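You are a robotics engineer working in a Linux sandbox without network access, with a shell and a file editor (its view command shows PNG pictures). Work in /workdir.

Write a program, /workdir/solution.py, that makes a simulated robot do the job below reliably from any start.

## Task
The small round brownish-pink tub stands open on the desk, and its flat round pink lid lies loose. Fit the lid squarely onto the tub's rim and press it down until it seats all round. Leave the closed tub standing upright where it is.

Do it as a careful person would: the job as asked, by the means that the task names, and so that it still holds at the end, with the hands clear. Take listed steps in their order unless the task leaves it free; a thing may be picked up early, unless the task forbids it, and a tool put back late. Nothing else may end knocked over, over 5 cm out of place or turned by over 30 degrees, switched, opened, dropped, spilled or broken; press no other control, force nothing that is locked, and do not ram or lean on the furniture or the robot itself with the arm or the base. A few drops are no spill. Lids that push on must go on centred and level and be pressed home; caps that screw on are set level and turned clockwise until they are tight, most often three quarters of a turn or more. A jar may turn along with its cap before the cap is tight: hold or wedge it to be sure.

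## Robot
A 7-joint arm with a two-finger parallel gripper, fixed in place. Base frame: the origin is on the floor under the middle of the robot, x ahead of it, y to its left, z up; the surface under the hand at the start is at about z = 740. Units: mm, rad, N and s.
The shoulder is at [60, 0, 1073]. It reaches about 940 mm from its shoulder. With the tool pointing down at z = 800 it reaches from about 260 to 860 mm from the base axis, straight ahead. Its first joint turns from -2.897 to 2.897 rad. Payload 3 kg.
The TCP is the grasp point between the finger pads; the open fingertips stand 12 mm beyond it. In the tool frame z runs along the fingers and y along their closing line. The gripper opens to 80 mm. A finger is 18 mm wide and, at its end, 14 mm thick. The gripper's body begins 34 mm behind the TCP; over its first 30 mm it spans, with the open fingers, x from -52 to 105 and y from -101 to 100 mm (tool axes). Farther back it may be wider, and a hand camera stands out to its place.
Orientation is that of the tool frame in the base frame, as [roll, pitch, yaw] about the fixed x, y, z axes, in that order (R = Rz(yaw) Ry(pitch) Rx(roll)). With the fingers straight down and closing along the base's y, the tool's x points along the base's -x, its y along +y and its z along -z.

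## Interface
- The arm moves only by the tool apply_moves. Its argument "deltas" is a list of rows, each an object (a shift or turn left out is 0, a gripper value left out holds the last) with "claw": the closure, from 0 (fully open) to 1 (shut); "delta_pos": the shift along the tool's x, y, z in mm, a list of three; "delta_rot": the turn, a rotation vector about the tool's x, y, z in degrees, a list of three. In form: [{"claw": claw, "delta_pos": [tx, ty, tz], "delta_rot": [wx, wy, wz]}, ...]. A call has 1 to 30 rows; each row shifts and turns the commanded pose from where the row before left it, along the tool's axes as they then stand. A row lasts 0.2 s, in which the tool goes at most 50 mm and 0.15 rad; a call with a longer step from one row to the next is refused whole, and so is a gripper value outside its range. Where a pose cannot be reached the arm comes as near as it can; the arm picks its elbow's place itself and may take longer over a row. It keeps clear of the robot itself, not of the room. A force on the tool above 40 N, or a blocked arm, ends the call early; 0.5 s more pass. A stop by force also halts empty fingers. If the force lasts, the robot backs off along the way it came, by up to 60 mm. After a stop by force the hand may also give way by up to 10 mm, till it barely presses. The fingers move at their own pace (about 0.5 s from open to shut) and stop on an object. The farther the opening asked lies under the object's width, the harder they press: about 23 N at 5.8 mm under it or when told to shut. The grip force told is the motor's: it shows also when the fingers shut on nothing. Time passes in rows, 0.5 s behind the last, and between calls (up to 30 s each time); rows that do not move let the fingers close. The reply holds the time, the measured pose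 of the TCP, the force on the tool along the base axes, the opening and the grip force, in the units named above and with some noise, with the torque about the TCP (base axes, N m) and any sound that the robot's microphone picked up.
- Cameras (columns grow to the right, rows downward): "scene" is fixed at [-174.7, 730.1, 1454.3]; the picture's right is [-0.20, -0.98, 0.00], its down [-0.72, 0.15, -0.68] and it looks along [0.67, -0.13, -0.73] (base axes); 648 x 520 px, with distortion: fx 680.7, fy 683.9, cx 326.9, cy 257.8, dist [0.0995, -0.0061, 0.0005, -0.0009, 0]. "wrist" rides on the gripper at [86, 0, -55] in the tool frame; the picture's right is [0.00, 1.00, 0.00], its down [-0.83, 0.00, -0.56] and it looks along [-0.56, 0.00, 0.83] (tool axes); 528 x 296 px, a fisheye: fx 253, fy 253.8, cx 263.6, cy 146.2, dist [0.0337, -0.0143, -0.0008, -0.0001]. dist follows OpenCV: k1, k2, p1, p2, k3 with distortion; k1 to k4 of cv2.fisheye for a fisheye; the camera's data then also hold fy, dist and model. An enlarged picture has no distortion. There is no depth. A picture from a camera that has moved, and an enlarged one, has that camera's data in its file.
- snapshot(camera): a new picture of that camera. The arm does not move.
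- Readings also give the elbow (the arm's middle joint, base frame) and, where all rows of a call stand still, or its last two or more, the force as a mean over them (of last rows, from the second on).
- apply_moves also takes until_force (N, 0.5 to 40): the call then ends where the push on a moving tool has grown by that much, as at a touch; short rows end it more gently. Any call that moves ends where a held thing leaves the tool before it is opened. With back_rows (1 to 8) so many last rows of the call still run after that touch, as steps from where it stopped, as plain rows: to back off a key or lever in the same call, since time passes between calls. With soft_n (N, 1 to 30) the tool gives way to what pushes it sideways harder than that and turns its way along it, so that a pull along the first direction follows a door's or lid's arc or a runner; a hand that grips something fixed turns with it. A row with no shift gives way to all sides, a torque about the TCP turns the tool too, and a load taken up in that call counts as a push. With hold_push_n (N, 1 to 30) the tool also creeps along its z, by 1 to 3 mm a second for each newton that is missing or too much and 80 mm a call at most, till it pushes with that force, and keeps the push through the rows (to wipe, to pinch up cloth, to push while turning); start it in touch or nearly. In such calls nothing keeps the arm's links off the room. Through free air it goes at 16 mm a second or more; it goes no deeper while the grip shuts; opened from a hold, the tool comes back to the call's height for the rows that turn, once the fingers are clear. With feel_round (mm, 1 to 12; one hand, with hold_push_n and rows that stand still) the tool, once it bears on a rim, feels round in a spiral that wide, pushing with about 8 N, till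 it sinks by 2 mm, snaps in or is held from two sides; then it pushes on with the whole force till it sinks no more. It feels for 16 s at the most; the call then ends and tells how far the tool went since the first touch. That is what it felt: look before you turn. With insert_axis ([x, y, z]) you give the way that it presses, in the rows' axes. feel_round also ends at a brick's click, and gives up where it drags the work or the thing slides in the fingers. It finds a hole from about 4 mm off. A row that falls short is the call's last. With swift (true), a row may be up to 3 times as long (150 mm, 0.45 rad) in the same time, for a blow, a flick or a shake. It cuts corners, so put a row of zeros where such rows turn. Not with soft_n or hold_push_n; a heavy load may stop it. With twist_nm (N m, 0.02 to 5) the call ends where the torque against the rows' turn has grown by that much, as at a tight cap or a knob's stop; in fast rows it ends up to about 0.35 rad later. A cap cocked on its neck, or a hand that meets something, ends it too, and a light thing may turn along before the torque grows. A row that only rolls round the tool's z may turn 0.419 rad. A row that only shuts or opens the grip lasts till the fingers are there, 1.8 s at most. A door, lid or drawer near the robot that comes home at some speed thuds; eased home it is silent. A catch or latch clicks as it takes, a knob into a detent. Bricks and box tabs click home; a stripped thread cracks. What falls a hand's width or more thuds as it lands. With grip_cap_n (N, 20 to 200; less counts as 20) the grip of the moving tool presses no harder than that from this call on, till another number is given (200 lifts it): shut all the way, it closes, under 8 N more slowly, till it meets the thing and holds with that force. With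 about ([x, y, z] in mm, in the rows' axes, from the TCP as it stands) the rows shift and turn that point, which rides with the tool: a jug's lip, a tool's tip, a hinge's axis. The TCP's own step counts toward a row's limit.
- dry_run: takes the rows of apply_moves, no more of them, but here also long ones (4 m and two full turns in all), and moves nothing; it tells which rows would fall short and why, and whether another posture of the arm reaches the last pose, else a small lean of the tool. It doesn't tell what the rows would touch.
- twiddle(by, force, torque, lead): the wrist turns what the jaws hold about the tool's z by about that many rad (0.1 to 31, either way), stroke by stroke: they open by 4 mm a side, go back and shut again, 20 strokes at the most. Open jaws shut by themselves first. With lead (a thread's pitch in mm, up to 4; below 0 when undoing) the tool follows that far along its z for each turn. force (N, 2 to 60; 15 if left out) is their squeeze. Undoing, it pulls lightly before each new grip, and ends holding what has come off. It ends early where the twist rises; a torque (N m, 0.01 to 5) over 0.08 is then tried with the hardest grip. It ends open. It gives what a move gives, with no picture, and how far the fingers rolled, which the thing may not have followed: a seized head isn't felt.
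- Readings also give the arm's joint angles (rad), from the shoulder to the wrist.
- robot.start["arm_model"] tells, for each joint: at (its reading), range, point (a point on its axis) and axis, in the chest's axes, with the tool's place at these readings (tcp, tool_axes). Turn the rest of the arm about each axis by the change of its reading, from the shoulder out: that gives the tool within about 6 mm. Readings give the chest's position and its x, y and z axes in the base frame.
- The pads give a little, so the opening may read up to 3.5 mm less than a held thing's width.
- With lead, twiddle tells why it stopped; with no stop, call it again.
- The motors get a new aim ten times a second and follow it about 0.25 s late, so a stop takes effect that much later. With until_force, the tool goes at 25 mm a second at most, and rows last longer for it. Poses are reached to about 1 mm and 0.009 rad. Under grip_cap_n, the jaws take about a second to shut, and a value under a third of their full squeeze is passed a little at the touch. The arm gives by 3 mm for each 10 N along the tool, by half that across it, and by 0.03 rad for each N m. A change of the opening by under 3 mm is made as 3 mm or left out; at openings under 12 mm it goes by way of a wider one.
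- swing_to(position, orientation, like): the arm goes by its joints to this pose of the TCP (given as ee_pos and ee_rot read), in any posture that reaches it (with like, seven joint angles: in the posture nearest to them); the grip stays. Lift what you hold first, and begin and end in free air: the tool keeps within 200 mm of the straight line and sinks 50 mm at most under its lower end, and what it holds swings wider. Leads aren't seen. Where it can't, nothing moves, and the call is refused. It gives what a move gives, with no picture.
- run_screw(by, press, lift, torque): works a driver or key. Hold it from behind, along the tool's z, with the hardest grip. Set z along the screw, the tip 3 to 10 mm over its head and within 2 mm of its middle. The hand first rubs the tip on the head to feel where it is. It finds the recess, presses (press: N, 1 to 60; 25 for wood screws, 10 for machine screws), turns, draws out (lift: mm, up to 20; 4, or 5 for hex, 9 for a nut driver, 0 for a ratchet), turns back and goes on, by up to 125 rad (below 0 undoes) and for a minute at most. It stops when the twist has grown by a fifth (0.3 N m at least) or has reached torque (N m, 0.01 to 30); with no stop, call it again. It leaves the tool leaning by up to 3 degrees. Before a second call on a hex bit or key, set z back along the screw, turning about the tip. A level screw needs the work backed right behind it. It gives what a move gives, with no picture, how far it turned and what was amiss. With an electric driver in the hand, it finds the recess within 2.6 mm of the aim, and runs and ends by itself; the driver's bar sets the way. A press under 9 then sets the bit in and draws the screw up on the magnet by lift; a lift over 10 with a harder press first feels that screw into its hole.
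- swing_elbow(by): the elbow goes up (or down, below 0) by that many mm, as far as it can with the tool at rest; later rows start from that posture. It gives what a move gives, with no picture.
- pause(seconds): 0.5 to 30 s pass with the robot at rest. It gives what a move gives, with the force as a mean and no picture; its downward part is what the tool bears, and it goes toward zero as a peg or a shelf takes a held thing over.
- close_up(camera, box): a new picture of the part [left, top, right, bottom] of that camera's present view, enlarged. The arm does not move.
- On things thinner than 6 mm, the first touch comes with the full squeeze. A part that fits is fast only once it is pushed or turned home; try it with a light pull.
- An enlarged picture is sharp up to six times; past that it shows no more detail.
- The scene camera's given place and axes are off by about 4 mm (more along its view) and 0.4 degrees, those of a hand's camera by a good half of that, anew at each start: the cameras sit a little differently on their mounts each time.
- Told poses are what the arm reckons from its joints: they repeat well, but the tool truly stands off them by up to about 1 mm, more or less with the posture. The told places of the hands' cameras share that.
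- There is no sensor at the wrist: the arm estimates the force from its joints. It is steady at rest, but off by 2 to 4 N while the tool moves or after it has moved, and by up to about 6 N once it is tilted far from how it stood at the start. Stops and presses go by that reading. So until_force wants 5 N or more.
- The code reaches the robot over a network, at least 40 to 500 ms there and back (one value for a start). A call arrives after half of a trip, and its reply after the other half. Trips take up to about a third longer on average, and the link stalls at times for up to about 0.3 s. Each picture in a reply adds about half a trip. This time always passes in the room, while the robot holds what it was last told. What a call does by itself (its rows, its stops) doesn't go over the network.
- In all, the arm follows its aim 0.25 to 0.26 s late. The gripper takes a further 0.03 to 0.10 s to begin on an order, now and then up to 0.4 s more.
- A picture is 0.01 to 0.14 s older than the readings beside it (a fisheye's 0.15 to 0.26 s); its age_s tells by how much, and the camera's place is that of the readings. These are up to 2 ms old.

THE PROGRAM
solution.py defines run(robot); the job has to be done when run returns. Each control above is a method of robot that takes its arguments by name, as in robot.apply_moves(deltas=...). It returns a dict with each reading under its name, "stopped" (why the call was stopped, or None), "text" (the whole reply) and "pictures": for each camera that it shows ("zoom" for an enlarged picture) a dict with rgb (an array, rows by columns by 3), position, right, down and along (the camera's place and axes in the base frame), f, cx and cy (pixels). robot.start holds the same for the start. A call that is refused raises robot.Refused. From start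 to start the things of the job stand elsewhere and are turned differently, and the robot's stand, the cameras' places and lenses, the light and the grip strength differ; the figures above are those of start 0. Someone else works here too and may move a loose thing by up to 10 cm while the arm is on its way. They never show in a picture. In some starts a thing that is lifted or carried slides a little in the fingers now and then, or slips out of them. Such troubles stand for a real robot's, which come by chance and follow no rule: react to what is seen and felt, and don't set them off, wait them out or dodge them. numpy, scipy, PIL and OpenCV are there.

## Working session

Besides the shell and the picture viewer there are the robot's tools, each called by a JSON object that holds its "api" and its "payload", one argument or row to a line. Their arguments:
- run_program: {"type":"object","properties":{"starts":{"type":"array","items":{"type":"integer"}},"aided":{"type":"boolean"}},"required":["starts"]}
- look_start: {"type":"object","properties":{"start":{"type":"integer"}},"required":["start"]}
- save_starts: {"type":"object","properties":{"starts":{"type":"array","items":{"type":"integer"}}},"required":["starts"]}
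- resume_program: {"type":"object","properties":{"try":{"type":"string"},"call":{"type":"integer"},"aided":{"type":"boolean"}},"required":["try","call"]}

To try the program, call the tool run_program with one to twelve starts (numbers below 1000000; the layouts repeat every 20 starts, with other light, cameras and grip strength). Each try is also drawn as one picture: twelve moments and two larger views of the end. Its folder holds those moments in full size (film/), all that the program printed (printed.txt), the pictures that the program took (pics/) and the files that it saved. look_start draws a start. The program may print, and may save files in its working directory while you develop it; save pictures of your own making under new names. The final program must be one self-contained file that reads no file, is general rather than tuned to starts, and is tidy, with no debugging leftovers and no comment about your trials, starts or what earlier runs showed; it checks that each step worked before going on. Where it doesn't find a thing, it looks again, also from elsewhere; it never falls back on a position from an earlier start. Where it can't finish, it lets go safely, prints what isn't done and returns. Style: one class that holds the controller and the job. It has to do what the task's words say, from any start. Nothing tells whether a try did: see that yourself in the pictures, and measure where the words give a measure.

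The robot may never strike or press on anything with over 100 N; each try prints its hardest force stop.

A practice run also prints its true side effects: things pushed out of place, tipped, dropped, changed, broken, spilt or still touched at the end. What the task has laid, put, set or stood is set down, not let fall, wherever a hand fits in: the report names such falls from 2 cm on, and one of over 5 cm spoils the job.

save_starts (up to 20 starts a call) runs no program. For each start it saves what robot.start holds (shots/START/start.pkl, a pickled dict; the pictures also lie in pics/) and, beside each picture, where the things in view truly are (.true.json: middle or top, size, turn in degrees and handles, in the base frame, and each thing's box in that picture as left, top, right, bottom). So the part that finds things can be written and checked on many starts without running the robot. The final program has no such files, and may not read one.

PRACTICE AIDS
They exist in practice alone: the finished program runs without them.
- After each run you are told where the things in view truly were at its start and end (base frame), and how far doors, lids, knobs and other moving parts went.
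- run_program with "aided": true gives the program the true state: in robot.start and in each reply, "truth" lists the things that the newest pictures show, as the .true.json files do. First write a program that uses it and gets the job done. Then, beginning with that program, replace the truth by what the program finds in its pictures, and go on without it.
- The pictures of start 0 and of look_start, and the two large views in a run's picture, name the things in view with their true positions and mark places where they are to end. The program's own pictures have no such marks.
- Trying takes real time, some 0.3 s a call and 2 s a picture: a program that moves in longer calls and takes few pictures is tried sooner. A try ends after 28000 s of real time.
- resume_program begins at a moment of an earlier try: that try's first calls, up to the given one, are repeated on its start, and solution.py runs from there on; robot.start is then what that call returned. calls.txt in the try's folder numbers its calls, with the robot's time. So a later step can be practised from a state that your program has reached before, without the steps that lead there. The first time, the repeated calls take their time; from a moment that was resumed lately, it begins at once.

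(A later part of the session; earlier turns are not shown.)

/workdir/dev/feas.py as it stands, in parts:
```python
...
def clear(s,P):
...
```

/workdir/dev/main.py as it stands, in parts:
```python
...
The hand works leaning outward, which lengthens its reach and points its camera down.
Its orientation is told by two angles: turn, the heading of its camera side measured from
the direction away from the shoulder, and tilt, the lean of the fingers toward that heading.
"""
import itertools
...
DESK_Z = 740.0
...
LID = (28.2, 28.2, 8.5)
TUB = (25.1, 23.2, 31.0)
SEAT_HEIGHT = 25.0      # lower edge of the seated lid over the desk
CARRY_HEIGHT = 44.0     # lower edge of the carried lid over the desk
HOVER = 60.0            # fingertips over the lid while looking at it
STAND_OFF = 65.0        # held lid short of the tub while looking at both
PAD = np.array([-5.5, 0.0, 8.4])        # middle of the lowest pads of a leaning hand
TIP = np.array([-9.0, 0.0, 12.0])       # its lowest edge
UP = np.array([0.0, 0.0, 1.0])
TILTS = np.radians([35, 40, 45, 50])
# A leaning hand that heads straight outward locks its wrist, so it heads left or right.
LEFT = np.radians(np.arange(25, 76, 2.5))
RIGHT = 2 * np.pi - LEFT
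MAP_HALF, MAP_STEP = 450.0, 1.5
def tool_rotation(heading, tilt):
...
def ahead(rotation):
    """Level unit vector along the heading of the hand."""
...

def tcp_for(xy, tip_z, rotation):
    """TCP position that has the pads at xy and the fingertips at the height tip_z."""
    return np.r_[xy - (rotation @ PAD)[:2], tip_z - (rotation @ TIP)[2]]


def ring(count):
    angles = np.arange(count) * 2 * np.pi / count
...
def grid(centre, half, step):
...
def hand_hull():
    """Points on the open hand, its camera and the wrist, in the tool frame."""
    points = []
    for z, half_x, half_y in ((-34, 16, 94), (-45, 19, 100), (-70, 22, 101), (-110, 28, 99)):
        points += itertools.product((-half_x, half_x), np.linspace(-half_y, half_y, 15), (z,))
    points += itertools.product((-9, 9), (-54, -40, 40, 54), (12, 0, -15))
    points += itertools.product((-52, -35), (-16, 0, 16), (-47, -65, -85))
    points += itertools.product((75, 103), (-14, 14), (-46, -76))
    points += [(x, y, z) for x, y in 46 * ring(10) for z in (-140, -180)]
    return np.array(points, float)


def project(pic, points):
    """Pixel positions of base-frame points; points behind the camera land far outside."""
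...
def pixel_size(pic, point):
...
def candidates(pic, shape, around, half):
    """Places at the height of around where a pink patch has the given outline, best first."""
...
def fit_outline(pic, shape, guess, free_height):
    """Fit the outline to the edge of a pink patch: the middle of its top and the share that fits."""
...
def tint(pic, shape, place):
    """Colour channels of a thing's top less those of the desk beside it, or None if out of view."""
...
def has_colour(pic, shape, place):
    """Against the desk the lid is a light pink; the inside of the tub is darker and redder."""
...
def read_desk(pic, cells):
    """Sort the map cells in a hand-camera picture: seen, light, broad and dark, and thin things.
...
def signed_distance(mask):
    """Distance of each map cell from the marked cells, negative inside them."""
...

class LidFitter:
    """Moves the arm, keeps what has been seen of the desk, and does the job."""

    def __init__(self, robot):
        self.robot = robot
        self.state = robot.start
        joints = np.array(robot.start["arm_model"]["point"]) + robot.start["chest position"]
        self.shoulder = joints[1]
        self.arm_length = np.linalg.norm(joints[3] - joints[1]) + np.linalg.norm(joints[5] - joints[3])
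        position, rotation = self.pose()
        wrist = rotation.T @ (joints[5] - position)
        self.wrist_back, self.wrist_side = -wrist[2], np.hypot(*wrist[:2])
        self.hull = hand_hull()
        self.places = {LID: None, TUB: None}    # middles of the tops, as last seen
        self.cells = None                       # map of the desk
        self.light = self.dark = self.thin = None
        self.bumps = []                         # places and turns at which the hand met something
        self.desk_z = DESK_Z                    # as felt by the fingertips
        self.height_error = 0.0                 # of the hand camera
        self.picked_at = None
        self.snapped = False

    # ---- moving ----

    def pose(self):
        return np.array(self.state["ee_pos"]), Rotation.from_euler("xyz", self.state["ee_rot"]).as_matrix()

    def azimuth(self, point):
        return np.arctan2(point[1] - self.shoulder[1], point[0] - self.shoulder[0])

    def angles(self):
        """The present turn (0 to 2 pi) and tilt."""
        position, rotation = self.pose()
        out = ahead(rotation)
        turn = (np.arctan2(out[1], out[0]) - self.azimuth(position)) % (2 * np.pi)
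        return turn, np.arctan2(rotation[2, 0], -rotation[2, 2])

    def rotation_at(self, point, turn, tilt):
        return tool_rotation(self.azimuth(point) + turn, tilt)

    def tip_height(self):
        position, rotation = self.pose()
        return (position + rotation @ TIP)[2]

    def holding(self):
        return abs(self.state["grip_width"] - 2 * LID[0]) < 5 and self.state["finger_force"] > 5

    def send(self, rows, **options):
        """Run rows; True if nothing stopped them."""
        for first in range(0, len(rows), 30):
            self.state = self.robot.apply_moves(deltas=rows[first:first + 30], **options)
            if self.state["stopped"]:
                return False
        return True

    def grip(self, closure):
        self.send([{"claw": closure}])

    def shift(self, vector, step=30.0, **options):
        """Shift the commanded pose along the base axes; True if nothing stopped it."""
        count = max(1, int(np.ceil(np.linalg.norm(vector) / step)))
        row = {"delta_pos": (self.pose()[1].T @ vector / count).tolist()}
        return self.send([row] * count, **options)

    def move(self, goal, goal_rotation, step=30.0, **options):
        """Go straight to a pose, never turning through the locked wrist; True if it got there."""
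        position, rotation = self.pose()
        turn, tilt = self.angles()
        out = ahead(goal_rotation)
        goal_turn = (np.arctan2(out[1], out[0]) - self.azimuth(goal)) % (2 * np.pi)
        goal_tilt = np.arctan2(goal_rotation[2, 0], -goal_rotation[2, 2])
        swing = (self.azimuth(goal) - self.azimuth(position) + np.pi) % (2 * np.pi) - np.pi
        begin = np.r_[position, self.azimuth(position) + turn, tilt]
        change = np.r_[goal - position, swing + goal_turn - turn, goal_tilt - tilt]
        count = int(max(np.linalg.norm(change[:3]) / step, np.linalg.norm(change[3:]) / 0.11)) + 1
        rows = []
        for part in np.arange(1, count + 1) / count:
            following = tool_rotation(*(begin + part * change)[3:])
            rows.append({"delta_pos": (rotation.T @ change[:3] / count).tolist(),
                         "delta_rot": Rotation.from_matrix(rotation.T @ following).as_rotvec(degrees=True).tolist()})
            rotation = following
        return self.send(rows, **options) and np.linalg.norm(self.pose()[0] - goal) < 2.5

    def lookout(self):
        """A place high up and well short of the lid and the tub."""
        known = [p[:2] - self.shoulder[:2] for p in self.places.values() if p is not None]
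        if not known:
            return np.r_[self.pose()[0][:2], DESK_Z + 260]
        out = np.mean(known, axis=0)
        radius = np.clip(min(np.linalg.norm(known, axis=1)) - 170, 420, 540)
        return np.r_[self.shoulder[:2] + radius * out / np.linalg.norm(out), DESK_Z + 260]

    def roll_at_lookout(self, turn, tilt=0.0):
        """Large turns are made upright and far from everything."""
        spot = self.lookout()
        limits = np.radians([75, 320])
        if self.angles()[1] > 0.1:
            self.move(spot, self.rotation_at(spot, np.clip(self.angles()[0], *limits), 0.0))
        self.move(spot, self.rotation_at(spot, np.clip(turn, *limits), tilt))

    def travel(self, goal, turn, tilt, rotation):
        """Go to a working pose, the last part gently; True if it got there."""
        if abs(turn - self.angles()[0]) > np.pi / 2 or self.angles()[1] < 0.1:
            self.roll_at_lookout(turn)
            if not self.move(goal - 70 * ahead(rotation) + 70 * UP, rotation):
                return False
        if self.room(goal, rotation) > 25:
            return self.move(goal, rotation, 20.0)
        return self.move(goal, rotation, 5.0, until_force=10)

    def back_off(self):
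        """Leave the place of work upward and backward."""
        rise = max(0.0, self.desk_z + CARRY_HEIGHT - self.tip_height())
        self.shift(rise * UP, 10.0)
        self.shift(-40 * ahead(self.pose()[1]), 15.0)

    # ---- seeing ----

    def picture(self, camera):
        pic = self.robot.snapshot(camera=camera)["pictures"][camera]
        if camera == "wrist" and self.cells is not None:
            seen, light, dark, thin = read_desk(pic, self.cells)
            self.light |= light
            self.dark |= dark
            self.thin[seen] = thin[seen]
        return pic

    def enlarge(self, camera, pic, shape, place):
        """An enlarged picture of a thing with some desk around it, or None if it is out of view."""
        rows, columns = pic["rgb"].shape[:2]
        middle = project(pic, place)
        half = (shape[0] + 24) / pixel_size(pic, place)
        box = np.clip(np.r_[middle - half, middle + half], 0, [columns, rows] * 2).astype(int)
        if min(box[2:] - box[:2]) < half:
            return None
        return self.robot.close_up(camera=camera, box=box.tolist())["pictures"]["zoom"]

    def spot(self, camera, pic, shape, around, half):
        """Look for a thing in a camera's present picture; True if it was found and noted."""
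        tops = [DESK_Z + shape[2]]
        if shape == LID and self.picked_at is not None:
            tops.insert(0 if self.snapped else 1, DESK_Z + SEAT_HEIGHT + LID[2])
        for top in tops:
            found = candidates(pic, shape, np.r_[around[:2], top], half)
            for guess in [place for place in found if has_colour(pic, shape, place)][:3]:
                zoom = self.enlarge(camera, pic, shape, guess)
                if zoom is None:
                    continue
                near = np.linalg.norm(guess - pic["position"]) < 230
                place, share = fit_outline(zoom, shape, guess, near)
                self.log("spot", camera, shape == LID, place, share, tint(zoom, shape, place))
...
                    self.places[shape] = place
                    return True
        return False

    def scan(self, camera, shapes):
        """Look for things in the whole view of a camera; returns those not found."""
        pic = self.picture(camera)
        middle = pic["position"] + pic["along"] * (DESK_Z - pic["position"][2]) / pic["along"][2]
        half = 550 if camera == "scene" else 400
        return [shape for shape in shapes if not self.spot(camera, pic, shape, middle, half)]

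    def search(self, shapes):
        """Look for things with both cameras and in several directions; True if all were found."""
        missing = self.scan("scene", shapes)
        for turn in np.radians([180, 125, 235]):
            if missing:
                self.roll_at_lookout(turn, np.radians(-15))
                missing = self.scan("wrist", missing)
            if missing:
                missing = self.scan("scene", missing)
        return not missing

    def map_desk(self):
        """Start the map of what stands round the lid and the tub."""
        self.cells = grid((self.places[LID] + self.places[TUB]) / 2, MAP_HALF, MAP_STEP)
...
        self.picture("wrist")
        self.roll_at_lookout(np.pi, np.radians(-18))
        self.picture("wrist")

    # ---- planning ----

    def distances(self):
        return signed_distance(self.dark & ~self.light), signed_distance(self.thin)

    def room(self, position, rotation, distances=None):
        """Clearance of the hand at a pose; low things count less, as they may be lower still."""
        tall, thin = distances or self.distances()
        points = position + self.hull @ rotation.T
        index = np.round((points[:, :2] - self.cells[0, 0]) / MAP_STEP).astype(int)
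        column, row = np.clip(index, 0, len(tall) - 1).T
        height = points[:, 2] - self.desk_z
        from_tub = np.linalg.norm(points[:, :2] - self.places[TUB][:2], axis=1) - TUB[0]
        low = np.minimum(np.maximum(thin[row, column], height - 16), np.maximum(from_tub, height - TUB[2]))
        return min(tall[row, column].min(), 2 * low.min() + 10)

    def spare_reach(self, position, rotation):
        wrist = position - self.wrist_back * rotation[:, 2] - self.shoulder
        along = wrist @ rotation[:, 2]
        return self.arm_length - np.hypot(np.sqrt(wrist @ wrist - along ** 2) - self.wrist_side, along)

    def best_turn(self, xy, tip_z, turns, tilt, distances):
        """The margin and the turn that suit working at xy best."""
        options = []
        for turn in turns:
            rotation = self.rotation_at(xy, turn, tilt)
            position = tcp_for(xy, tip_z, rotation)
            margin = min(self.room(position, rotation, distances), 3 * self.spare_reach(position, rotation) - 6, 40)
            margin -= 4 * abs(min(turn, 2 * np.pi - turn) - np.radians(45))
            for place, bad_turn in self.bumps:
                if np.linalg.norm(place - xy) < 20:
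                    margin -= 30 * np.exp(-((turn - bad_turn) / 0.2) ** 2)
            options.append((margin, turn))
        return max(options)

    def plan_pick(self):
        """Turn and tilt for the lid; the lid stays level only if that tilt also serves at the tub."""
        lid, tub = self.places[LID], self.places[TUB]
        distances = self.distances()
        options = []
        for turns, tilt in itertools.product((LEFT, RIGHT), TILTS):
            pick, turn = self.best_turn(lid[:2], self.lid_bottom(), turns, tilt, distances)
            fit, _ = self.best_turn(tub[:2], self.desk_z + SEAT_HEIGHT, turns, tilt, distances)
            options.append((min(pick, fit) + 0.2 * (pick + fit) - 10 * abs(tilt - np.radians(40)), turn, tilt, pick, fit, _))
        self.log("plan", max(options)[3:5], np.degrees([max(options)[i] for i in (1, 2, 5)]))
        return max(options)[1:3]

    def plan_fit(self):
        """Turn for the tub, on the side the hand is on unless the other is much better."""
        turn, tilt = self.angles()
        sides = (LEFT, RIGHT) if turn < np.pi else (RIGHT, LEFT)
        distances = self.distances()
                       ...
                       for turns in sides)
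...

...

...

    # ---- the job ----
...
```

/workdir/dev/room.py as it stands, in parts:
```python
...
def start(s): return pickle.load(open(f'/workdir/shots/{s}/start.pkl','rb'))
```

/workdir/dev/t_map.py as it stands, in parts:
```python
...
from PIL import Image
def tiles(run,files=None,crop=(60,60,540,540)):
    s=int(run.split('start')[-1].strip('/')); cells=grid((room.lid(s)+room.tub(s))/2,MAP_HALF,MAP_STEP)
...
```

```bash
cd /workdir/dev && cp main.py main_v1.py && python - <<'E'
s=open('main.py').read()
head=s[:s.index("class LidFitter:")]
head=head.replace('''Its orientation is told by two angles: turn, the heading of its camera side measured from
the direction away from the shoulder, and tilt, the lean of the fingers toward that heading.
''','''A pose is kept as a stance (x, y, z, turn, tilt): turn is the heading of the hand's camera side,
from 0 to 2 pi off the direction away from the shoulder; tilt leans the fingers toward it.
''')
head=head.replace("TUB = (25.1, 23.2, 31.0)\n","TUB = (25.1, 23.2, 31.0)\nRIM = (25.1, 25.1, 0.0)\n")
head=head.replace('''def tcp_for(xy, tip_z, rotation):
    """TCP position that has the pads at xy and the fingertips at the height tip_z."""
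    return np.r_[xy - (rotation @ PAD)[:2], tip_z - (rotation @ TIP)[2]]


''','')
head=head.replace("for x, y in 46 * ring(10) for z in (-140, -180)]","for x, y in 48 * ring(10) for z in (-140, -190, -250)]")
head=head.replace("LEFT = np.radians(np.arange(25, 76, 2.5))","LEFT = np.radians(np.arange(25, 76, 2.5))")
body='''class LidFitter:
    """Moves the arm, keeps what has been seen of the desk, and does the job."""

    def __init__(self, robot):
        self.robot = robot
        self.state = robot.start
        joints = np.array(robot.start["arm_model"]["point"]) + robot.start["chest position"]
        self.shoulder = joints[1]
        self.arm_length = np.linalg.norm(joints[3] - joints[1]) + np.linalg.norm(joints[5] - joints[3])
        position, rotation = self.pose()
        wrist = rotation.T @ (joints[5] - position)
        self.wrist_back, self.wrist_side = -wrist[2], np.hypot(*wrist[:2])
        self.hull = hand_hull()
        self.places = {LID: None, TUB: None}    # middles of the tops, as last seen
        self.cells = None                       # map of the desk
        self.light = self.dark = self.thin = None
        self.from_tall = self.from_thin = None
        self.bumps = []                         # places and turns at which the hand met something
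        self.desk_z = DESK_Z                    # as felt by the fingertips
        self.height_error = 0.0                 # of the hand camera
        self.picked_at = None                   # a free place on the desk
        self.snapped = False

    # ---- poses ----

    def pose(self):
        return np.array(self.state["ee_pos"]), Rotation.from_euler("xyz", self.state["ee_rot"]).as_matrix()

    def azimuth(self, point):
        return np.arctan2(point[1] - self.shoulder[1], point[0] - self.shoulder[0])

    def stance(self):
        position, rotation = self.pose()
        out = ahead(rotation)
        turn = (np.arctan2(out[1], out[0]) - self.azimuth(position)) % (2 * np.pi)
        return np.r_[position, turn, np.arctan2(rotation[2, 0], -rotation[2, 2])]

    def rotation_of(self, stance):
        return tool_rotation(self.azimuth(stance) + stance[3], stance[4])

    def stance_at(self, xy, tip_z, turn, tilt, short=0.0):
        """The stance with the pads at xy, or so far short of it, and the fingertips at tip_z."""
        rotation = tool_rotation(self.azimuth(xy) + turn, tilt)
        pads = xy[:2] - short * ahead(rotation)[:2]
        return np.r_[pads - (rotation @ PAD)[:2], tip_z - (rotation @ TIP)[2], turn, tilt]

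    def pads(self):
        position, rotation = self.pose()
        return position + rotation @ PAD

    def tip_height(self):
        position, rotation = self.pose()
        return (position + rotation @ TIP)[2]

    def holding(self):
        return abs(self.state["grip_width"] - 2 * LID[0]) < 5 and self.state["finger_force"] > 5

    # ---- moving ----

    def send(self, rows, **options):
        """Run rows; True if nothing stopped them."""
        for first in range(0, len(rows), 30):
            self.state = self.robot.apply_moves(deltas=rows[first:first + 30], **options)
            if self.state["stopped"]:
                self.log("  stop", self.state["stopped"][11:], self.stance(), self.state["wrist_force"])
                return False
        return True

    def grip(self, closure):
        self.send([{"claw": closure}])

    def shift(self, vector, step=30.0, **options):
        """Shift the commanded pose along the base axes; True if nothing stopped it."""
        count = int(np.linalg.norm(vector) / step) + 1
        row = {"delta_pos": (self.pose()[1].T @ vector / count).tolist()}
        return self.send([row] * count, **options)

    def move(self, goal, step=30.0, **options):
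        """Go straight to a stance, never turning through the locked wrist; True if it got there."""
        begin, rotation = self.stance(), self.pose()[1]
        change = goal - begin
        length = np.linalg.norm(change[:3])
        angle = np.hypot(abs(change[3]) + length / 400, change[4])
        count = int(max(length / step, angle / 0.12)) + 1
        rows = []
        for part in np.arange(1, count + 1) / count:
            following = self.rotation_of(begin + part * change)
            turn = Rotation.from_matrix(rotation.T @ following).as_rotvec(degrees=True)
            rows.append({"delta_pos": (rotation.T @ change[:3] / count).tolist(), "delta_rot": turn.tolist()})
            rotation = following
        return self.send(rows, **options) and np.linalg.norm(self.pose()[0] - goal[:3]) < 3

    def glide(self, goal):
        """Move to a stance; where the way is narrow, slowly and stopping at a touch."""
        if self.room_along(self.stance(), goal) > 20:
            return self.move(goal, 22.0)
        return self.move(goal, 4.0, until_force=9)

    def travel(self, goal):
        """Go to a working stance by the roomiest of a few ways; True if it got there."""
        if abs(goal[3] - self.stance()[3]) > np.pi / 2 or self.stance()[4] < 0.1:
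            self.roll_at_lookout(goal[3])
        begin = self.stance()
        middle = (begin + goal) / 2
        if begin[4] < 0.1:
            middle[3:] = goal[3:]
        heading = self.azimuth(middle) + np.radians([180, 120, 240])
        steps = [np.r_[size * np.cos(h), size * np.sin(h), 0, 0, 0] for size in (0, 40, 80) for h in heading]
        via = max((middle + step for step in steps), key=lambda way: min(
            self.room_along(begin, way), self.room_along(way, goal), 30) - 0.03 * np.linalg.norm(way - middle))
        self.log("travel", via - middle, self.room_along(begin, via), self.room_along(via, goal))
        if begin[4] > 0.1 and np.allclose(via, middle):
            return self.glide(goal)
        return self.glide(via) and self.glide(goal)

    def roll_at_lookout(self, turn, tilt=0.0):
        """Large turns are made upright, high up and well short of the lid and the tub."""
        known = [place[:2] - self.shoulder[:2] for place in self.places.values() if place is not None]
        spot = self.pose()[0][:2]
        if known:
            out = np.mean(known, axis=0)
            radius = np.clip(min(np.linalg.norm(known, axis=1)) - 170, 420, 540)
            spot = self.shoulder[:2] + radius * out / np.linalg.norm(out)
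        limits = np.radians([75, 320])
        if self.stance()[4] > 0.1:
            self.move(np.r_[spot, DESK_Z + 260, np.clip(self.stance()[3], *limits), 0.0])
        self.move(np.r_[spot, DESK_Z + 260, np.clip(turn, *limits), tilt])

    def rise_to(self, height):
        """Lift the fingertips to a height over the desk, unless they are higher."""
        rise = self.desk_z + height - self.tip_height()
        if rise > 1:
            self.shift(rise * UP, 10.0)

    def give_way(self, shape):
        """After meeting something: remember the turn as a poor one, and draw back."""
        self.log("bump", shape == LID)
        self.bumps.append((self.places[shape][:2], self.stance()[3]))
        self.rise_to(CARRY_HEIGHT)
        back = self.shoulder[:2] - self.pose()[0][:2]
        self.shift(np.r_[30 * back / np.linalg.norm(back), 0], 5.0, until_force=9)

    # ---- seeing ----

    def picture(self, camera):
        self.state = self.robot.snapshot(camera=camera)
        pic = self.state["pictures"][camera]
        if camera == "wrist" and self.cells is not None:
            seen, light, dark, thin = read_desk(pic, self.cells)
            self.light |= light
            self.dark |= dark
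            self.thin[seen] = thin[seen]
            self.from_tall = signed_distance(self.dark & ~self.light)
            self.from_thin = signed_distance(self.thin)
        return pic

    def enlarge(self, camera, pic, shape, place):
        """An enlarged picture of a thing with some desk around it, or None if it is out of view."""
        rows, columns = pic["rgb"].shape[:2]
        middle = project(pic, place)
        half = (shape[0] + 24) / pixel_size(pic, place)
        box = np.clip(np.r_[middle - half, middle + half], 0, [columns, rows] * 2).astype(int)
        if min(box[2:] - box[:2]) < 0.8 * half:
            return None
        return self.robot.close_up(camera=camera, box=box.tolist())["pictures"]["zoom"]

    def spot(self, camera, shapes, around=None):
        """Look for things round a place or in a camera's whole view; returns those not found."""
        pic = self.picture(camera)
        half = 140
        if around is None:
            around = pic["position"] + pic["along"] * (DESK_Z - pic["position"][2]) / pic["along"][2]
            half = 550 if camera == "scene" else 400
        return [shape for shape in shapes if not self.identify(camera, pic, shape, around, half)]

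    def identify(self, camera, pic, shape, around, half):
        """Check likely places in a picture one by one; True if the thing was found and noted."""
        tops = [DESK_Z + shape[2]]
        if shape == LID and self.picked_at is not None:
            tops.insert(0 if self.snapped else 1, DESK_Z + SEAT_HEIGHT + LID[2])
        for top in tops:
            found = candidates(pic, shape, np.r_[around[:2], top], half)
            for guess in [place for place in found if has_colour(pic, shape, place)][:3]:
                zoom = self.enlarge(camera, pic, shape, guess)
                if zoom is None:
                    continue
                near = np.linalg.norm(guess - pic["position"]) < 230
                place, share = fit_outline(zoom, RIM if near and shape == TUB else shape, guess, near)
                self.log("spot", camera, shape == LID, place, share, tint(zoom, shape, place))
                if share > 0.5 and abs(place[2] - top) < 16 and has_colour(zoom, shape, place):
                    self.places[shape] = place
                    return True
        return False

    def search(self, shapes):
        """Look for things with both cameras and in several directions."""
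        missing = self.spot("scene", shapes)
        for turn in np.radians([180, 125, 235]):
            if missing:
                self.roll_at_lookout(turn, np.radians(-15))
                missing = self.spot("wrist", missing)
            if missing:
                missing = self.spot("scene", missing)
        if missing:
            raise LookupError(f"the {'lid' if LID in missing else 'tub'} is nowhere to be seen")

    def held_lid(self):
        """Middle of the held lid's top as the hand camera sees it, or None."""
        pic = self.picture("wrist")
        guess = self.pads() + (3.0 + self.height_error) * UP
        zoom = self.enlarge("wrist", pic, LID, guess)
        fits = [fit_outline(zoom, LID, start, True) for start in [guess] + candidates(zoom, LID, guess, 20)[:1]]
        place, share = max(fits, key=lambda fit: fit[1])
        self.log("held", place, place - guess, share)
        return place if share > 0.5 else None

    def map_desk(self):
        """Start the map of what stands round the lid and the tub."""
        self.cells = grid((self.places[LID] + self.places[TUB]) / 2, MAP_HALF, MAP_STEP)
        self.light, self.dark, self.thin = np.zeros((3,) + self.cells.shape[:2], bool)
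        self.picture("wrist")
        self.roll_at_lookout(np.pi, np.radians(-18))
        self.picture("wrist")

    # ---- planning ----

    def on_map(self, layer, points):
        index = np.round((points[:, :2] - self.cells[0, 0]) / MAP_STEP).astype(int)
        column, row = np.clip(index, 0, len(layer) - 1).T
        return layer[row, column]

    def room(self, stance):
        """Clearance of the hand from tall things, and from the tub and things lying flat."""
        points = stance[:3] + self.hull @ self.rotation_of(stance).T
        height = points[:, 2] - self.desk_z
        from_tub = np.linalg.norm(points[:, :2] - self.places[TUB][:2], axis=1) - TUB[0]
        low = np.minimum(np.maximum(self.on_map(self.from_thin, points), height - 15),
                         np.maximum(from_tub, height - TUB[2]))
        return self.on_map(self.from_tall, points).min(), low.min()

    def room_along(self, begin, end):
        return min(self.room(begin + part * (end - begin))[0] for part in np.linspace(0.1, 1, 10))

    def spare_reach(self, stance):
        fingers = self.rotation_of(stance)[:, 2]
        wrist = stance[:3] - self.wrist_back * fingers - self.shoulder
        along = wrist @ fingers
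        return self.arm_length - np.hypot(np.sqrt(wrist @ wrist - along ** 2) - self.wrist_side, along)

    def best_turn(self, shape, turns, tilt):
        """The least cost of working at a thing, and the turn that has it."""
        place = self.places[shape]
        tip_z = self.lid_bottom() if shape == LID else self.desk_z + SEAT_HEIGHT
        options = []
        for turn in turns:
            stance = self.stance_at(place, tip_z, turn, tilt)
            tall, low = self.room(stance)
            if shape == TUB:
                tall = min(tall, self.room(self.stance_at(place, tip_z, turn, tilt, STAND_OFF))[0])
            spare = max(self.spare_reach(stance), -40)
            cost = (100 * np.exp(-tall / 15) + 100 * np.exp(-spare / 2) + 10 * np.exp(-spare / 20)
                    + 30 * np.exp(-max(low, -4) / 4) + 4 * abs(min(turn, 2 * np.pi - turn) - np.pi / 4))
            for spot, poor_turn in self.bumps:
                if np.linalg.norm(spot - place[:2]) < 20:
                    cost += (40 + cost) * np.exp(-((turn - poor_turn) / 0.2) ** 2)
            options.append((cost, turn, tall, low, spare))
        return min(options)

    def plan_pick(self):
        """Turn and tilt at the lid; it stays level only if the same tilt serves at the tub.

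        Other things being equal the hand heads from the lid toward the tub, over open desk.
        """
        way = (self.places[TUB] - self.places[LID])[:2]
        azimuth = self.azimuth(self.places[TUB])
        leftward = way @ [-np.sin(azimuth), np.cos(azimuth)]
        options = []
        for (turns, side), tilt in itertools.product(((LEFT, 1), (RIGHT, -1)), TILTS):
            pick, fit = (self.best_turn(shape, turns, tilt) for shape in (LID, TUB))
            cost = pick[0] + fit[0] + 0.06 * (np.degrees(tilt) - 39) ** 2 - 0.06 * side * leftward
            if self.picked_at is not None and (self.stance()[3] < np.pi) != (side > 0):
                cost += 30
            options.append((cost, pick[1], tilt, pick, fit))
        b = min(options); self.log("plan", np.degrees([b[1], b[2], b[4][1]]), b[3][2:], b[4][2:], (min(options[:4])[0], min(options[4:])[0]))
        return min(options)[1:3]

    def plan_fit(self):
        """Turn and tilt at the tub, on the side the hand is on unless the other is far better."""
        turn, tilt = self.stance()[3:]
        same, other = (self.best_turn(TUB, turns, tilt) for turns in ((LEFT, RIGHT) if turn < np.pi else (RIGHT, LEFT)))
        self.log("planfit", np.degrees(same[1]), same[2:], same[0], other[0])
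        return (other if same[0] > 100 + 2 * other[0] else same)[1], tilt

    def lid_bottom(self):
        """Height of the loose lid's lower edge: on the desk, or wherever it is seen if well above."""
        bottom = self.places[LID][2] - self.height_error - LID[2]
        return bottom if bottom > self.desk_z + 10 else self.desk_z

    # ---- the job ----

    def approach(self, shape):
        """Bring the hand to where it sees a thing from close by; True if the thing is there.

        Otherwise the thing's place is brought up to date for the next attempt.
        """
        aim = self.places[shape]
        if shape == LID:
            goal = self.stance_at(aim, self.lid_bottom() + HOVER, *self.plan_pick())
        else:
            goal = self.stance_at(aim, self.desk_z + CARRY_HEIGHT, *self.plan_fit(), STAND_OFF)
        if not self.travel(goal):
            if shape == LID or self.holding():
                self.give_way(shape)
            return False
        if self.spot("wrist", [shape], aim):
            self.search([shape])
            return False
        return np.linalg.norm(self.places[shape][:2] - aim[:2]) < 18

    def grasp(self):
        """Take the lid, just seen from above, by its edge and lift it."""
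        lid, bottom = self.places[LID], self.lid_bottom()
        turn, tilt = self.stance()[3:]
        arrived = (self.glide(self.stance_at(lid, bottom + 36, turn, tilt))
                   and self.move(self.stance_at(lid, bottom + 5, turn, tilt), 4.0, until_force=7))
        if arrived and bottom == self.desk_z:
            self.shift(-14 * UP, 1.0, until_force=6)
            arrived = self.tip_height() < DESK_Z + 4
            if arrived:
                self.desk_z, self.picked_at = self.tip_height(), lid[:2]
                self.height_error = lid[2] - LID[2] - self.desk_z
                self.shift(0.8 * UP)
        elif arrived:
            arrived = self.shift(-4.5 * UP, 1.0, until_force=6)
        if not arrived:
            self.give_way(LID)
            return
        self.grip(1.0)
        self.log("grip", self.state["grip_width"], self.state["finger_force"], self.tip_height())
        if not self.holding():
            self.grip(0.0)
        self.rise_to(CARRY_HEIGHT)

    def centre_over_tub(self):
        """Bring the held lid, as seen, to just over the middle of the rim; True if it is there."""
        tub = self.places[TUB]
        if not self.glide(self.stance_at(tub, self.desk_z + CARRY_HEIGHT, *self.stance()[3:])):
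            return False
        lid = self.held_lid()
        if lid is None:
            self.put_down()
            return False
        goal = self.pose()[0] + tub + (LID[2] + 2) * UP - lid
        way = goal - self.pose()[0]
        if not (self.shift(way * [1, 1, 0], 3.0, until_force=9) and self.shift(way * UP, 3.0, until_force=9)):
            return False
        self.log("over", self.pose()[0] - goal, self.state["wrist_force"])
        return self.shift((goal - self.pose()[0]) * [1, 1, 0])

    def press_on(self):
        """Set the held lid on the tub, just seen from beside it, and press it until it snaps home."""
        if not self.centre_over_tub():
            if self.holding():
                self.give_way(TUB)
            return
        self.shift(-24 * UP, 1.0, until_force=17)
        self.snapped = "snap" in self.state["text"]
        self.log("press", self.snapped, self.tip_height() - self.desk_z)
        if self.snapped:
            self.release()
        else:
            self.rise_to(CARRY_HEIGHT)

    def release(self):
        """Take the load off the fingers, open them and lift them clear."""
        for _ in range(4):
            load = self.state["wrist_force"][2]
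            if load < 3:
                break
            self.shift(0.4 * load * UP, 2.0)
        self.grip(0.0)
        self.places[LID] = np.r_[self.pads()[:2], self.tip_height() + LID[2] + self.height_error]
        self.shift(40 * UP, 10.0)

    def put_down(self):
        """Set the held lid back on the desk where it was taken from."""
        self.rise_to(CARRY_HEIGHT)
        self.glide(self.stance_at(self.picked_at, self.desk_z + CARRY_HEIGHT, *self.stance()[3:]))
        self.shift(-(CARRY_HEIGHT + 5) * UP, 2.0, until_force=6)
        self.release()

    def is_closed(self):
        """The lid has snapped home and is seen centred on the tub, at its seated height."""
        if not self.snapped or self.spot("wrist", [LID], self.places[LID]):
            return False
        miss = self.places[LID] - self.places[TUB] - (SEAT_HEIGHT + LID[2] - TUB[2]) * UP
        self.log("closed?", miss)
        return np.linalg.norm(miss[:2]) < 8 and abs(miss[2]) < 5

    def close_tub(self):
        """Work until the tub is closed; each round acts on what is held and seen at that time."""
        self.search([LID, TUB])
        self.map_desk()
        for _ in range(24):
            if self.holding():
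                if self.approach(TUB) and self.holding():
                    self.press_on()
            elif self.state["grip_width"] < 75:
                self.places[LID] = np.r_[self.pads()[:2], self.desk_z + LID[2]]
                self.log("lost", self.pads())
                self.rise_to(CARRY_HEIGHT)
                self.grip(0.0)
            elif self.is_closed():
                return True
            elif self.approach(LID):
                if self.is_closed():
                    return True
                self.snapped = False
                self.grasp()
        return False

    def run(self):
        try:
            trouble = None if self.close_tub() else "the lid would not seat"
        except (LookupError, self.robot.Refused) as error:
            trouble = str(error)
        if self.holding():
            self.put_down()
        if self.stance()[4] > 0.1:
            back = self.shoulder - self.pose()[0]
            self.travel(self.stance() + np.r_[130 * back / np.linalg.norm(back), 0, 0])
        print(f"The tub is not closed: {trouble}." if trouble else "The lid is seated on the tub.")

    def log(self, *values):
        print(*[np.round(v, 1 if np.size(v) > 1 and np.abs(v).max() > 2 else 2) if isinstance(v, (float, tuple, np.ndarray, np.floating)) else str(v)[:40] for v in values], '@%.0f' % self.state['clock'], file=open('log.txt', 'a'))


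def run(robot):
    LidFitter(robot).run()
'''
open('main.py','w').write(head+body)
E
cp main.py ../solution.py; cat > lg.sh <<'E'
for d in /workdir/runs/$1_start*; do echo "== ${d##*/}"; grep -v "^spot scene" $d/log.txt | sed 's/: the force on the tool changed by as much.\{0,3\}//; s/  */ /g; s/\[ /[/g; s/ \]/]/g' | cut -c1-120 | grep -E "${2:-.}"; done
E
```

```text
(no output)
```

{"api": "run_program", "payload": {
  "starts": [41,51,76]
}}

```text
start 41: the program crashed; ended at 1 s after 2 calls; force stops 0; side effects: none; picture: runs/009_start41/film.png
truly, at the start (base frame, mm): small tub middle [356.0, 724.0, 756.0], turned -77.0 degrees; lid middle [290.0, 610.0, 745.0], turned 0.0 degrees; wireless mouse middle [21.0, 675.0, 761.0], turned -1.0 degrees; right mouse button middle [35.0, 701.0, 766.0], slid to -0.0 (shut 0.0, open 1.0); scroll wheel middle [21.0, 706.0, 767.0], turned to -0.0 degrees (shut 0.0, open 360.0); glass side door middle [22.0, 766.0, 1027.0], turned to -0.0 degrees (shut 0.0, open 110.0); left mouse button middle [7.0, 702.0, 766.0], slid to -0.0 (shut 0.0, open 1.0); wire nippers middle [396.0, 594.0, 746.0], turned 0.0 degrees; wire nippers handle middle [417.0, 582.0, 746.0], turned to -0.0 degrees (shut 0.0, open 32.0); work mat middle [-25.0, 714.0, 741.0], turned 0.0 degrees; bottom front fan rotor middle [192.0, 822.0, 869.0], turned to -0.0 degrees (shut 0.0, open 360.0); case screw middle [386.0, 669.0, 743.0], turned 0.0 degrees
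truly, at the end (base frame, mm): small tub middle [356.0, 724.0, 756.0], turned -77.0 degrees; lid middle [290.0, 610.0, 745.0], turned 0.0 degrees; wireless mouse middle [21.0, 675.0, 761.0], turned -1.0 degrees; right mouse button middle [35.0, 701.0, 766.0], slid to -0.0 (shut 0.0, open 1.0); scroll wheel middle [21.0, 706.0, 767.0], turned to -0.0 degrees (shut 0.0, open 360.0); glass side door middle [22.0, 766.0, 1027.0], turned to -0.0 degrees (shut 0.0, open 110.0); left mouse button middle [7.0, 702.0, 766.0], slid to -0.0 (shut 0.0, open 1.0); wire nippers middle [396.0, 594.0, 746.0], turned 0.0 degrees; wire nippers handle middle [417.0, 582.0, 746.0], turned to -0.0 degrees (shut 0.0, open 32.0); work mat middle [-25.0, 714.0, 741.0], turned 0.0 degrees; bottom front fan rotor middle [192.0, 822.0, 869.0], turned to -0.0 degrees (shut 0.0, open 360.0); case screw middle [386.0, 669.0, 743.0], turned 0.0 degrees
truly, parts that move: right mouse button slides from 0 (shut) to 1 (open) mm: -0 at the start, -0 to -0 on the way, -0 at the end; scroll wheel turns from 0 (shut) to 360 (open) degrees: -0 at the start, -0 to -0 on the way, -0 at the end; glass side door turns from 0 (shut) to 110 (open) degrees: -0 at the start, -0 to -0 on the way, -0 at the end; left mouse button slides from 0 (shut) to 1 (open) mm: -0 at the start, -0 to -0 on the way, -0 at the end; wire nippers handle turns from 0 (shut) to 32 (open) degrees: -0 at the start, -0 to -0 on the way, -0 at the end; bottom front fan rotor turns from 0 (shut) to 360 (open) degrees: -0 at the start, -0 to -0 on the way, -0 at the end
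Traceback (most recent call last):
  File "solution.py", line 672, in run
    LidFitter(robot).run()
    ~~~~~~~~~~~~~~~~~~~~^^
  File "solution.py", line 660, in run
    if self.holding():
       ~~~~~~~~~~~~^^
  File "solution.py", line 289, in holding
    return abs(self.state["grip_width"] - 2 * LID[0]) < 5 and self.state["finger_force"] > 5
               ~~~~~~~~~~^^^^^^^^^^^^^^
KeyError: 'grip_width'

start 51: the program crashed; ended at 2 s after 2 calls; force stops 0; side effects: none; picture: runs/009_start51/film.png
truly, at the start (base frame, mm): small tub middle [465.0, 599.0, 756.0], turned -169.0 degrees; lid middle [240.0, 610.0, 745.0], turned 0.0 degrees; wire nippers handle middle [367.0, 582.0, 746.0], turned to -0.0 degrees (shut 0.0, open 32.0); wire nippers middle [346.0, 594.0, 746.0], turned 0.0 degrees; case screw middle [336.0, 669.0, 743.0], turned 0.0 degrees; wireless mouse middle [-29.0, 675.0, 761.0], turned -1.0 degrees
truly, at the end (base frame, mm): small tub middle [465.0, 599.0, 756.0], turned -169.0 degrees; lid middle [240.0, 610.0, 745.0], turned 0.0 degrees; wire nippers handle middle [367.0, 582.0, 746.0], turned to -0.0 degrees (shut 0.0, open 32.0); wire nippers middle [346.0, 594.0, 746.0], turned 0.0 degrees; case screw middle [336.0, 669.0, 743.0], turned 0.0 degrees; wireless mouse middle [-29.0, 675.0, 761.0], turned -1.0 degrees
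truly, parts that move: wire nippers handle turns from 0 (shut) to 32 (open) degrees: -0 at the start, -0 to -0 on the way, -0 at the end
Traceback (most recent call last):
  File "solution.py", line 672, in run
    LidFitter(robot).run()
    ~~~~~~~~~~~~~~~~~~~~^^
  File "solution.py", line 660, in run
    if self.holding():
       ~~~~~~~~~~~~^^
  File "solution.py", line 289, in holding
    return abs(self.state["grip_width"] - 2 * LID[0]) < 5 and self.state["finger_force"] > 5
               ~~~~~~~~~~^^^^^^^^^^^^^^
KeyError: 'grip_width'

start 76: the program crashed; ended at 2 s after 2 calls; force stops 0; side effects: none; picture: runs/009_start76/film.png
truly, at the start (base frame, mm): small tub middle [863.0, 364.0, 756.0], turned -67.0 degrees; wireless mouse middle [563.0, 462.0, 761.0], turned -46.0 degrees; right mouse button middle [592.0, 471.0, 766.0], slid to -0.0 (shut 0.0, open 1.0); scroll wheel middle [585.0, 484.0, 767.0], turned to -0.0 degrees (shut 0.0, open 360.0); left mouse button middle [572.0, 491.0, 766.0], slid to -0.0 (shut 0.0, open 1.0); lid middle [707.0, 226.0, 745.0], turned -45.0 degrees; glass side door middle [627.0, 526.0, 1027.0], turned to -0.0 degrees (shut 0.0, open 110.0); work mat middle [557.0, 523.0, 741.0], turned -45.0 degrees; wire nippers middle [771.0, 140.0, 746.0], turned -45.0 degrees; wire nippers handle middle [777.0, 117.0, 746.0], turned to -0.0 degrees (shut 0.0, open 32.0)
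truly, at the end (base frame, mm): small tub middle [863.0, 364.0, 756.0], turned -67.0 degrees; wireless mouse middle [563.0, 462.0, 761.0], turned -46.0 degrees; right mouse button middle [592.0, 471.0, 766.0], slid to -0.0 (shut 0.0, open 1.0); scroll wheel middle [585.0, 484.0, 767.0], turned to -0.0 degrees (shut 0.0, open 360.0); left mouse button middle [572.0, 491.0, 766.0], slid to -0.0 (shut 0.0, open 1.0); lid middle [707.0, 226.0, 745.0], turned -45.0 degrees; glass side door middle [627.0, 526.0, 1027.0], turned to -0.0 degrees (shut 0.0, open 110.0); work mat middle [557.0, 523.0, 741.0], turned -45.0 degrees; wire nippers middle [771.0, 140.0, 746.0], turned -45.0 degrees; wire nippers handle middle [777.0, 117.0, 746.0], turned to -0.0 degrees (shut 0.0, open 32.0)
truly, parts that move: right mouse button slides from 0 (shut) to 1 (open) mm: -0 at the start, -0 to -0 on the way, -0 at the end; scroll wheel turns from 0 (shut) to 360 (open) degrees: -0 at the start, -0 to -0 on the way, -0 at the end; left mouse button slides from 0 (shut) to 1 (open) mm: -0 at the start, -0 to -0 on the way, -0 at the end; glass side door turns from 0 (shut) to 110 (open) degrees: -0 at the start, -0 to -0 on the way, -0 at the end; wire nippers handle turns from 0 (shut) to 32 (open) degrees: -0 at the start, -0 to -0 on the way, -0 at the end
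Traceback (most recent call last):
  File "solution.py", line 672, in run
    LidFitter(robot).run()
    ~~~~~~~~~~~~~~~~~~~~^^
  File "solution.py", line 660, in run
    if self.holding():
       ~~~~~~~~~~~~^^
  File "solution.py", line 289, in holding
    return abs(self.state["grip_width"] - 2 * LID[0]) < 5 and self.state["finger_force"] > 5
               ~~~~~~~~~~^^^^^^^^^^^^^^
KeyError: 'grip_width'
```

```bash
cd /workdir && bash dev/lg.sh 009
```

```text
== 009_start41
== 009_start51
== 009_start76grep: /workdir/runs/009_start41/log.txt: No such file or directory
grep: /workdir/runs/009_start51/log.txt: No such file or directory
grep: /workdir/runs/009_start76/log.txt: No such file or directory
```

```bash
cd /workdir/dev && python - <<'E'
s=open('main.py').read()
s=s.replace('''        self.state = self.robot.snapshot(camera=camera)
        pic = self.state["pictures"][camera]
''','''        pic = self.robot.snapshot(camera=camera)["pictures"][camera]
''')
s=s.replace("LookupError","RuntimeError")
s=s.replace("return self.send(rows, **options) and np.linalg.norm(self.pose()[0] - goal[:3]) < 3","return self.send(rows + [{}], **options) and np.linalg.norm(self.pose()[0] - goal[:3]) < 3")
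open('main.py','w').write(s)
E
cp main.py ../solution.py
```

```text
(no output)
```

{"api": "run_program", "payload": {
  "starts": [51]
}}

```text
start 51: the program ran to its end; ended at 69 s after 34 calls; force stops 0; side effects: none; picture: runs/010_start51/film.png
truly, at the start (base frame, mm): small tub middle [465.0, 599.0, 756.0], turned -169.0 degrees; lid middle [240.0, 610.0, 745.0], turned 0.0 degrees; wire nippers handle middle [367.0, 582.0, 746.0], turned to -0.0 degrees (shut 0.0, open 32.0); wire nippers middle [346.0, 594.0, 746.0], turned 0.0 degrees; case screw middle [336.0, 669.0, 743.0], turned 0.0 degrees; wireless mouse middle [-29.0, 675.0, 761.0], turned -1.0 degrees
truly, at the end (base frame, mm): small tub middle [465.0, 599.0, 756.0], turned -169.0 degrees; wire nippers handle middle [367.0, 582.0, 746.0], turned to -0.0 degrees (shut 0.0, open 32.0); lid middle [465.0, 599.0, 770.0], turned -2.0 degrees; wire nippers middle [346.0, 594.0, 746.0], turned 0.0 degrees; case screw middle [336.0, 669.0, 743.0], turned 0.0 degrees; long screwdriver middle [499.0, 802.0, 753.0], turned -175.0 degrees; combination pliers middle [449.0, 794.0, 746.0], turned 0.0 degrees; combination pliers handle middle [471.0, 771.0, 746.0], turned to 0.0 degrees (shut 0.0, open 32.0); small pliers handle middle [429.0, 791.0, 754.0], turned to 0.0 degrees (shut 0.0, open 32.0); spares box middle [700.0, 410.0, 830.0], turned -90.0 degrees; small pliers middle [396.0, 799.0, 747.0], turned 0.0 degrees; long-handled pliers handle middle [410.0, 852.0, 745.0], turned to 0.0 degrees (shut 0.0, open 32.0); short black lead barrel plug middle [642.0, 806.0, 788.0], turned 0.0 degrees; sata plug middle [560.0, 874.0, 792.0], turned -13.0 degrees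; memory stick middle [579.0, 869.0, 787.0], turned -86.0 degrees; long-handled pliers middle [405.0, 900.0, 745.0], turned 0.0 degrees
truly, parts that move: wire nippers handle turns from 0 (shut) to 32 (open) degrees: -0 at the start, -0 to -0 on the way, -0 at the end; small pliers handle turns from 0 (shut) to 32 (open) degrees: 0 at the start, 0 to 0 on the way, 0 at the end; combination pliers handle turns from 0 (shut) to 32 (open) degrees: 0 at the start, 0 to 0 on the way, 0 at the end; right mouse button slides from 0 (shut) to 1 (open) mm: -0 at the start, -0 to -0 on the way, -0 at the end; scroll wheel turns from 0 (shut) to 360 (open) degrees: -0 at the start, -0 to -0 on the way, -0 at the end; long-handled pliers handle turns from 0 (shut) to 32 (open) degrees: 0 at the start, 0 to 0 on the way, 0 at the end; left mouse button slides from 0 (shut) to 1 (open) mm: -0 at the start, -0 to -0 on the way, -0 at the end; glass side door turns from 0 (shut) to 110 (open) degrees: -0 at the start, -0 to -0 on the way, -0 at the end
The lid is seated on the tub.
```

```bash
cd /workdir && bash dev/lg.sh 010
```

```text
== 010_start51
plan [302.5 40. 317.5] [44.3 15.7 203.9] [114.5 14.4 147.3] [18.8 -3.8] @8
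travel [50.7 -61.9 0. 0. 0.] 5.4 3.0 @13
spot wrist True [245. 613.2 754.1] 1.0 [-0.29 0.11 -0.08] @32
 stop row 9: the force on the tool changed by [2.439e+02 6.127e+02 7.556e+02 5.300e+00 7.000e-01] [0.0, 0.6, 2.5] @40
grip 56.8 44.3 741.63 @42
planfit 317.5 [113. 14.4 148.] 1.06 2.54 @44
travel [0. 0. 0. 0. 0.] 42.57 59.38 @44
spot wrist False [469.7 602.3 777.5] 1.0 [-0.74 0.29 -0.05] @47
held [468.8 603.9 797.1] [-1.73 1.56 -0.37] 0.91 @50
over [-0.5 -0.02 -0.16] [0.6, 0.8, 2.3] @54
 stop row 22: the force on the tool changed by [4.699e+02 6.009e+02 7.819e+02 5.500e+00 7.000e-01] [-1.0, -0.3, 3.4] @61
press True 26.3 @61
spot wrist True [469.6 602. 779.3] 1.0 [-0.3 0.11 -0.08] @65
closed? [-0.1 -0.23 -0.66] @65
travel [0. 0. 0. 0. 0.] 137.91 98.98 @65
```

```bash
cd /workdir/dev && sed -i 's/crop=(60,60,540,540)/crop=(0,0,600,600)/; s/tiles(.\.\.\/runs\/.+r,4)/tiles("..\/runs\/"+r,3)/' t_map.py && python t_map.py 010_start51 008_start58
```

```text
(no output)
```

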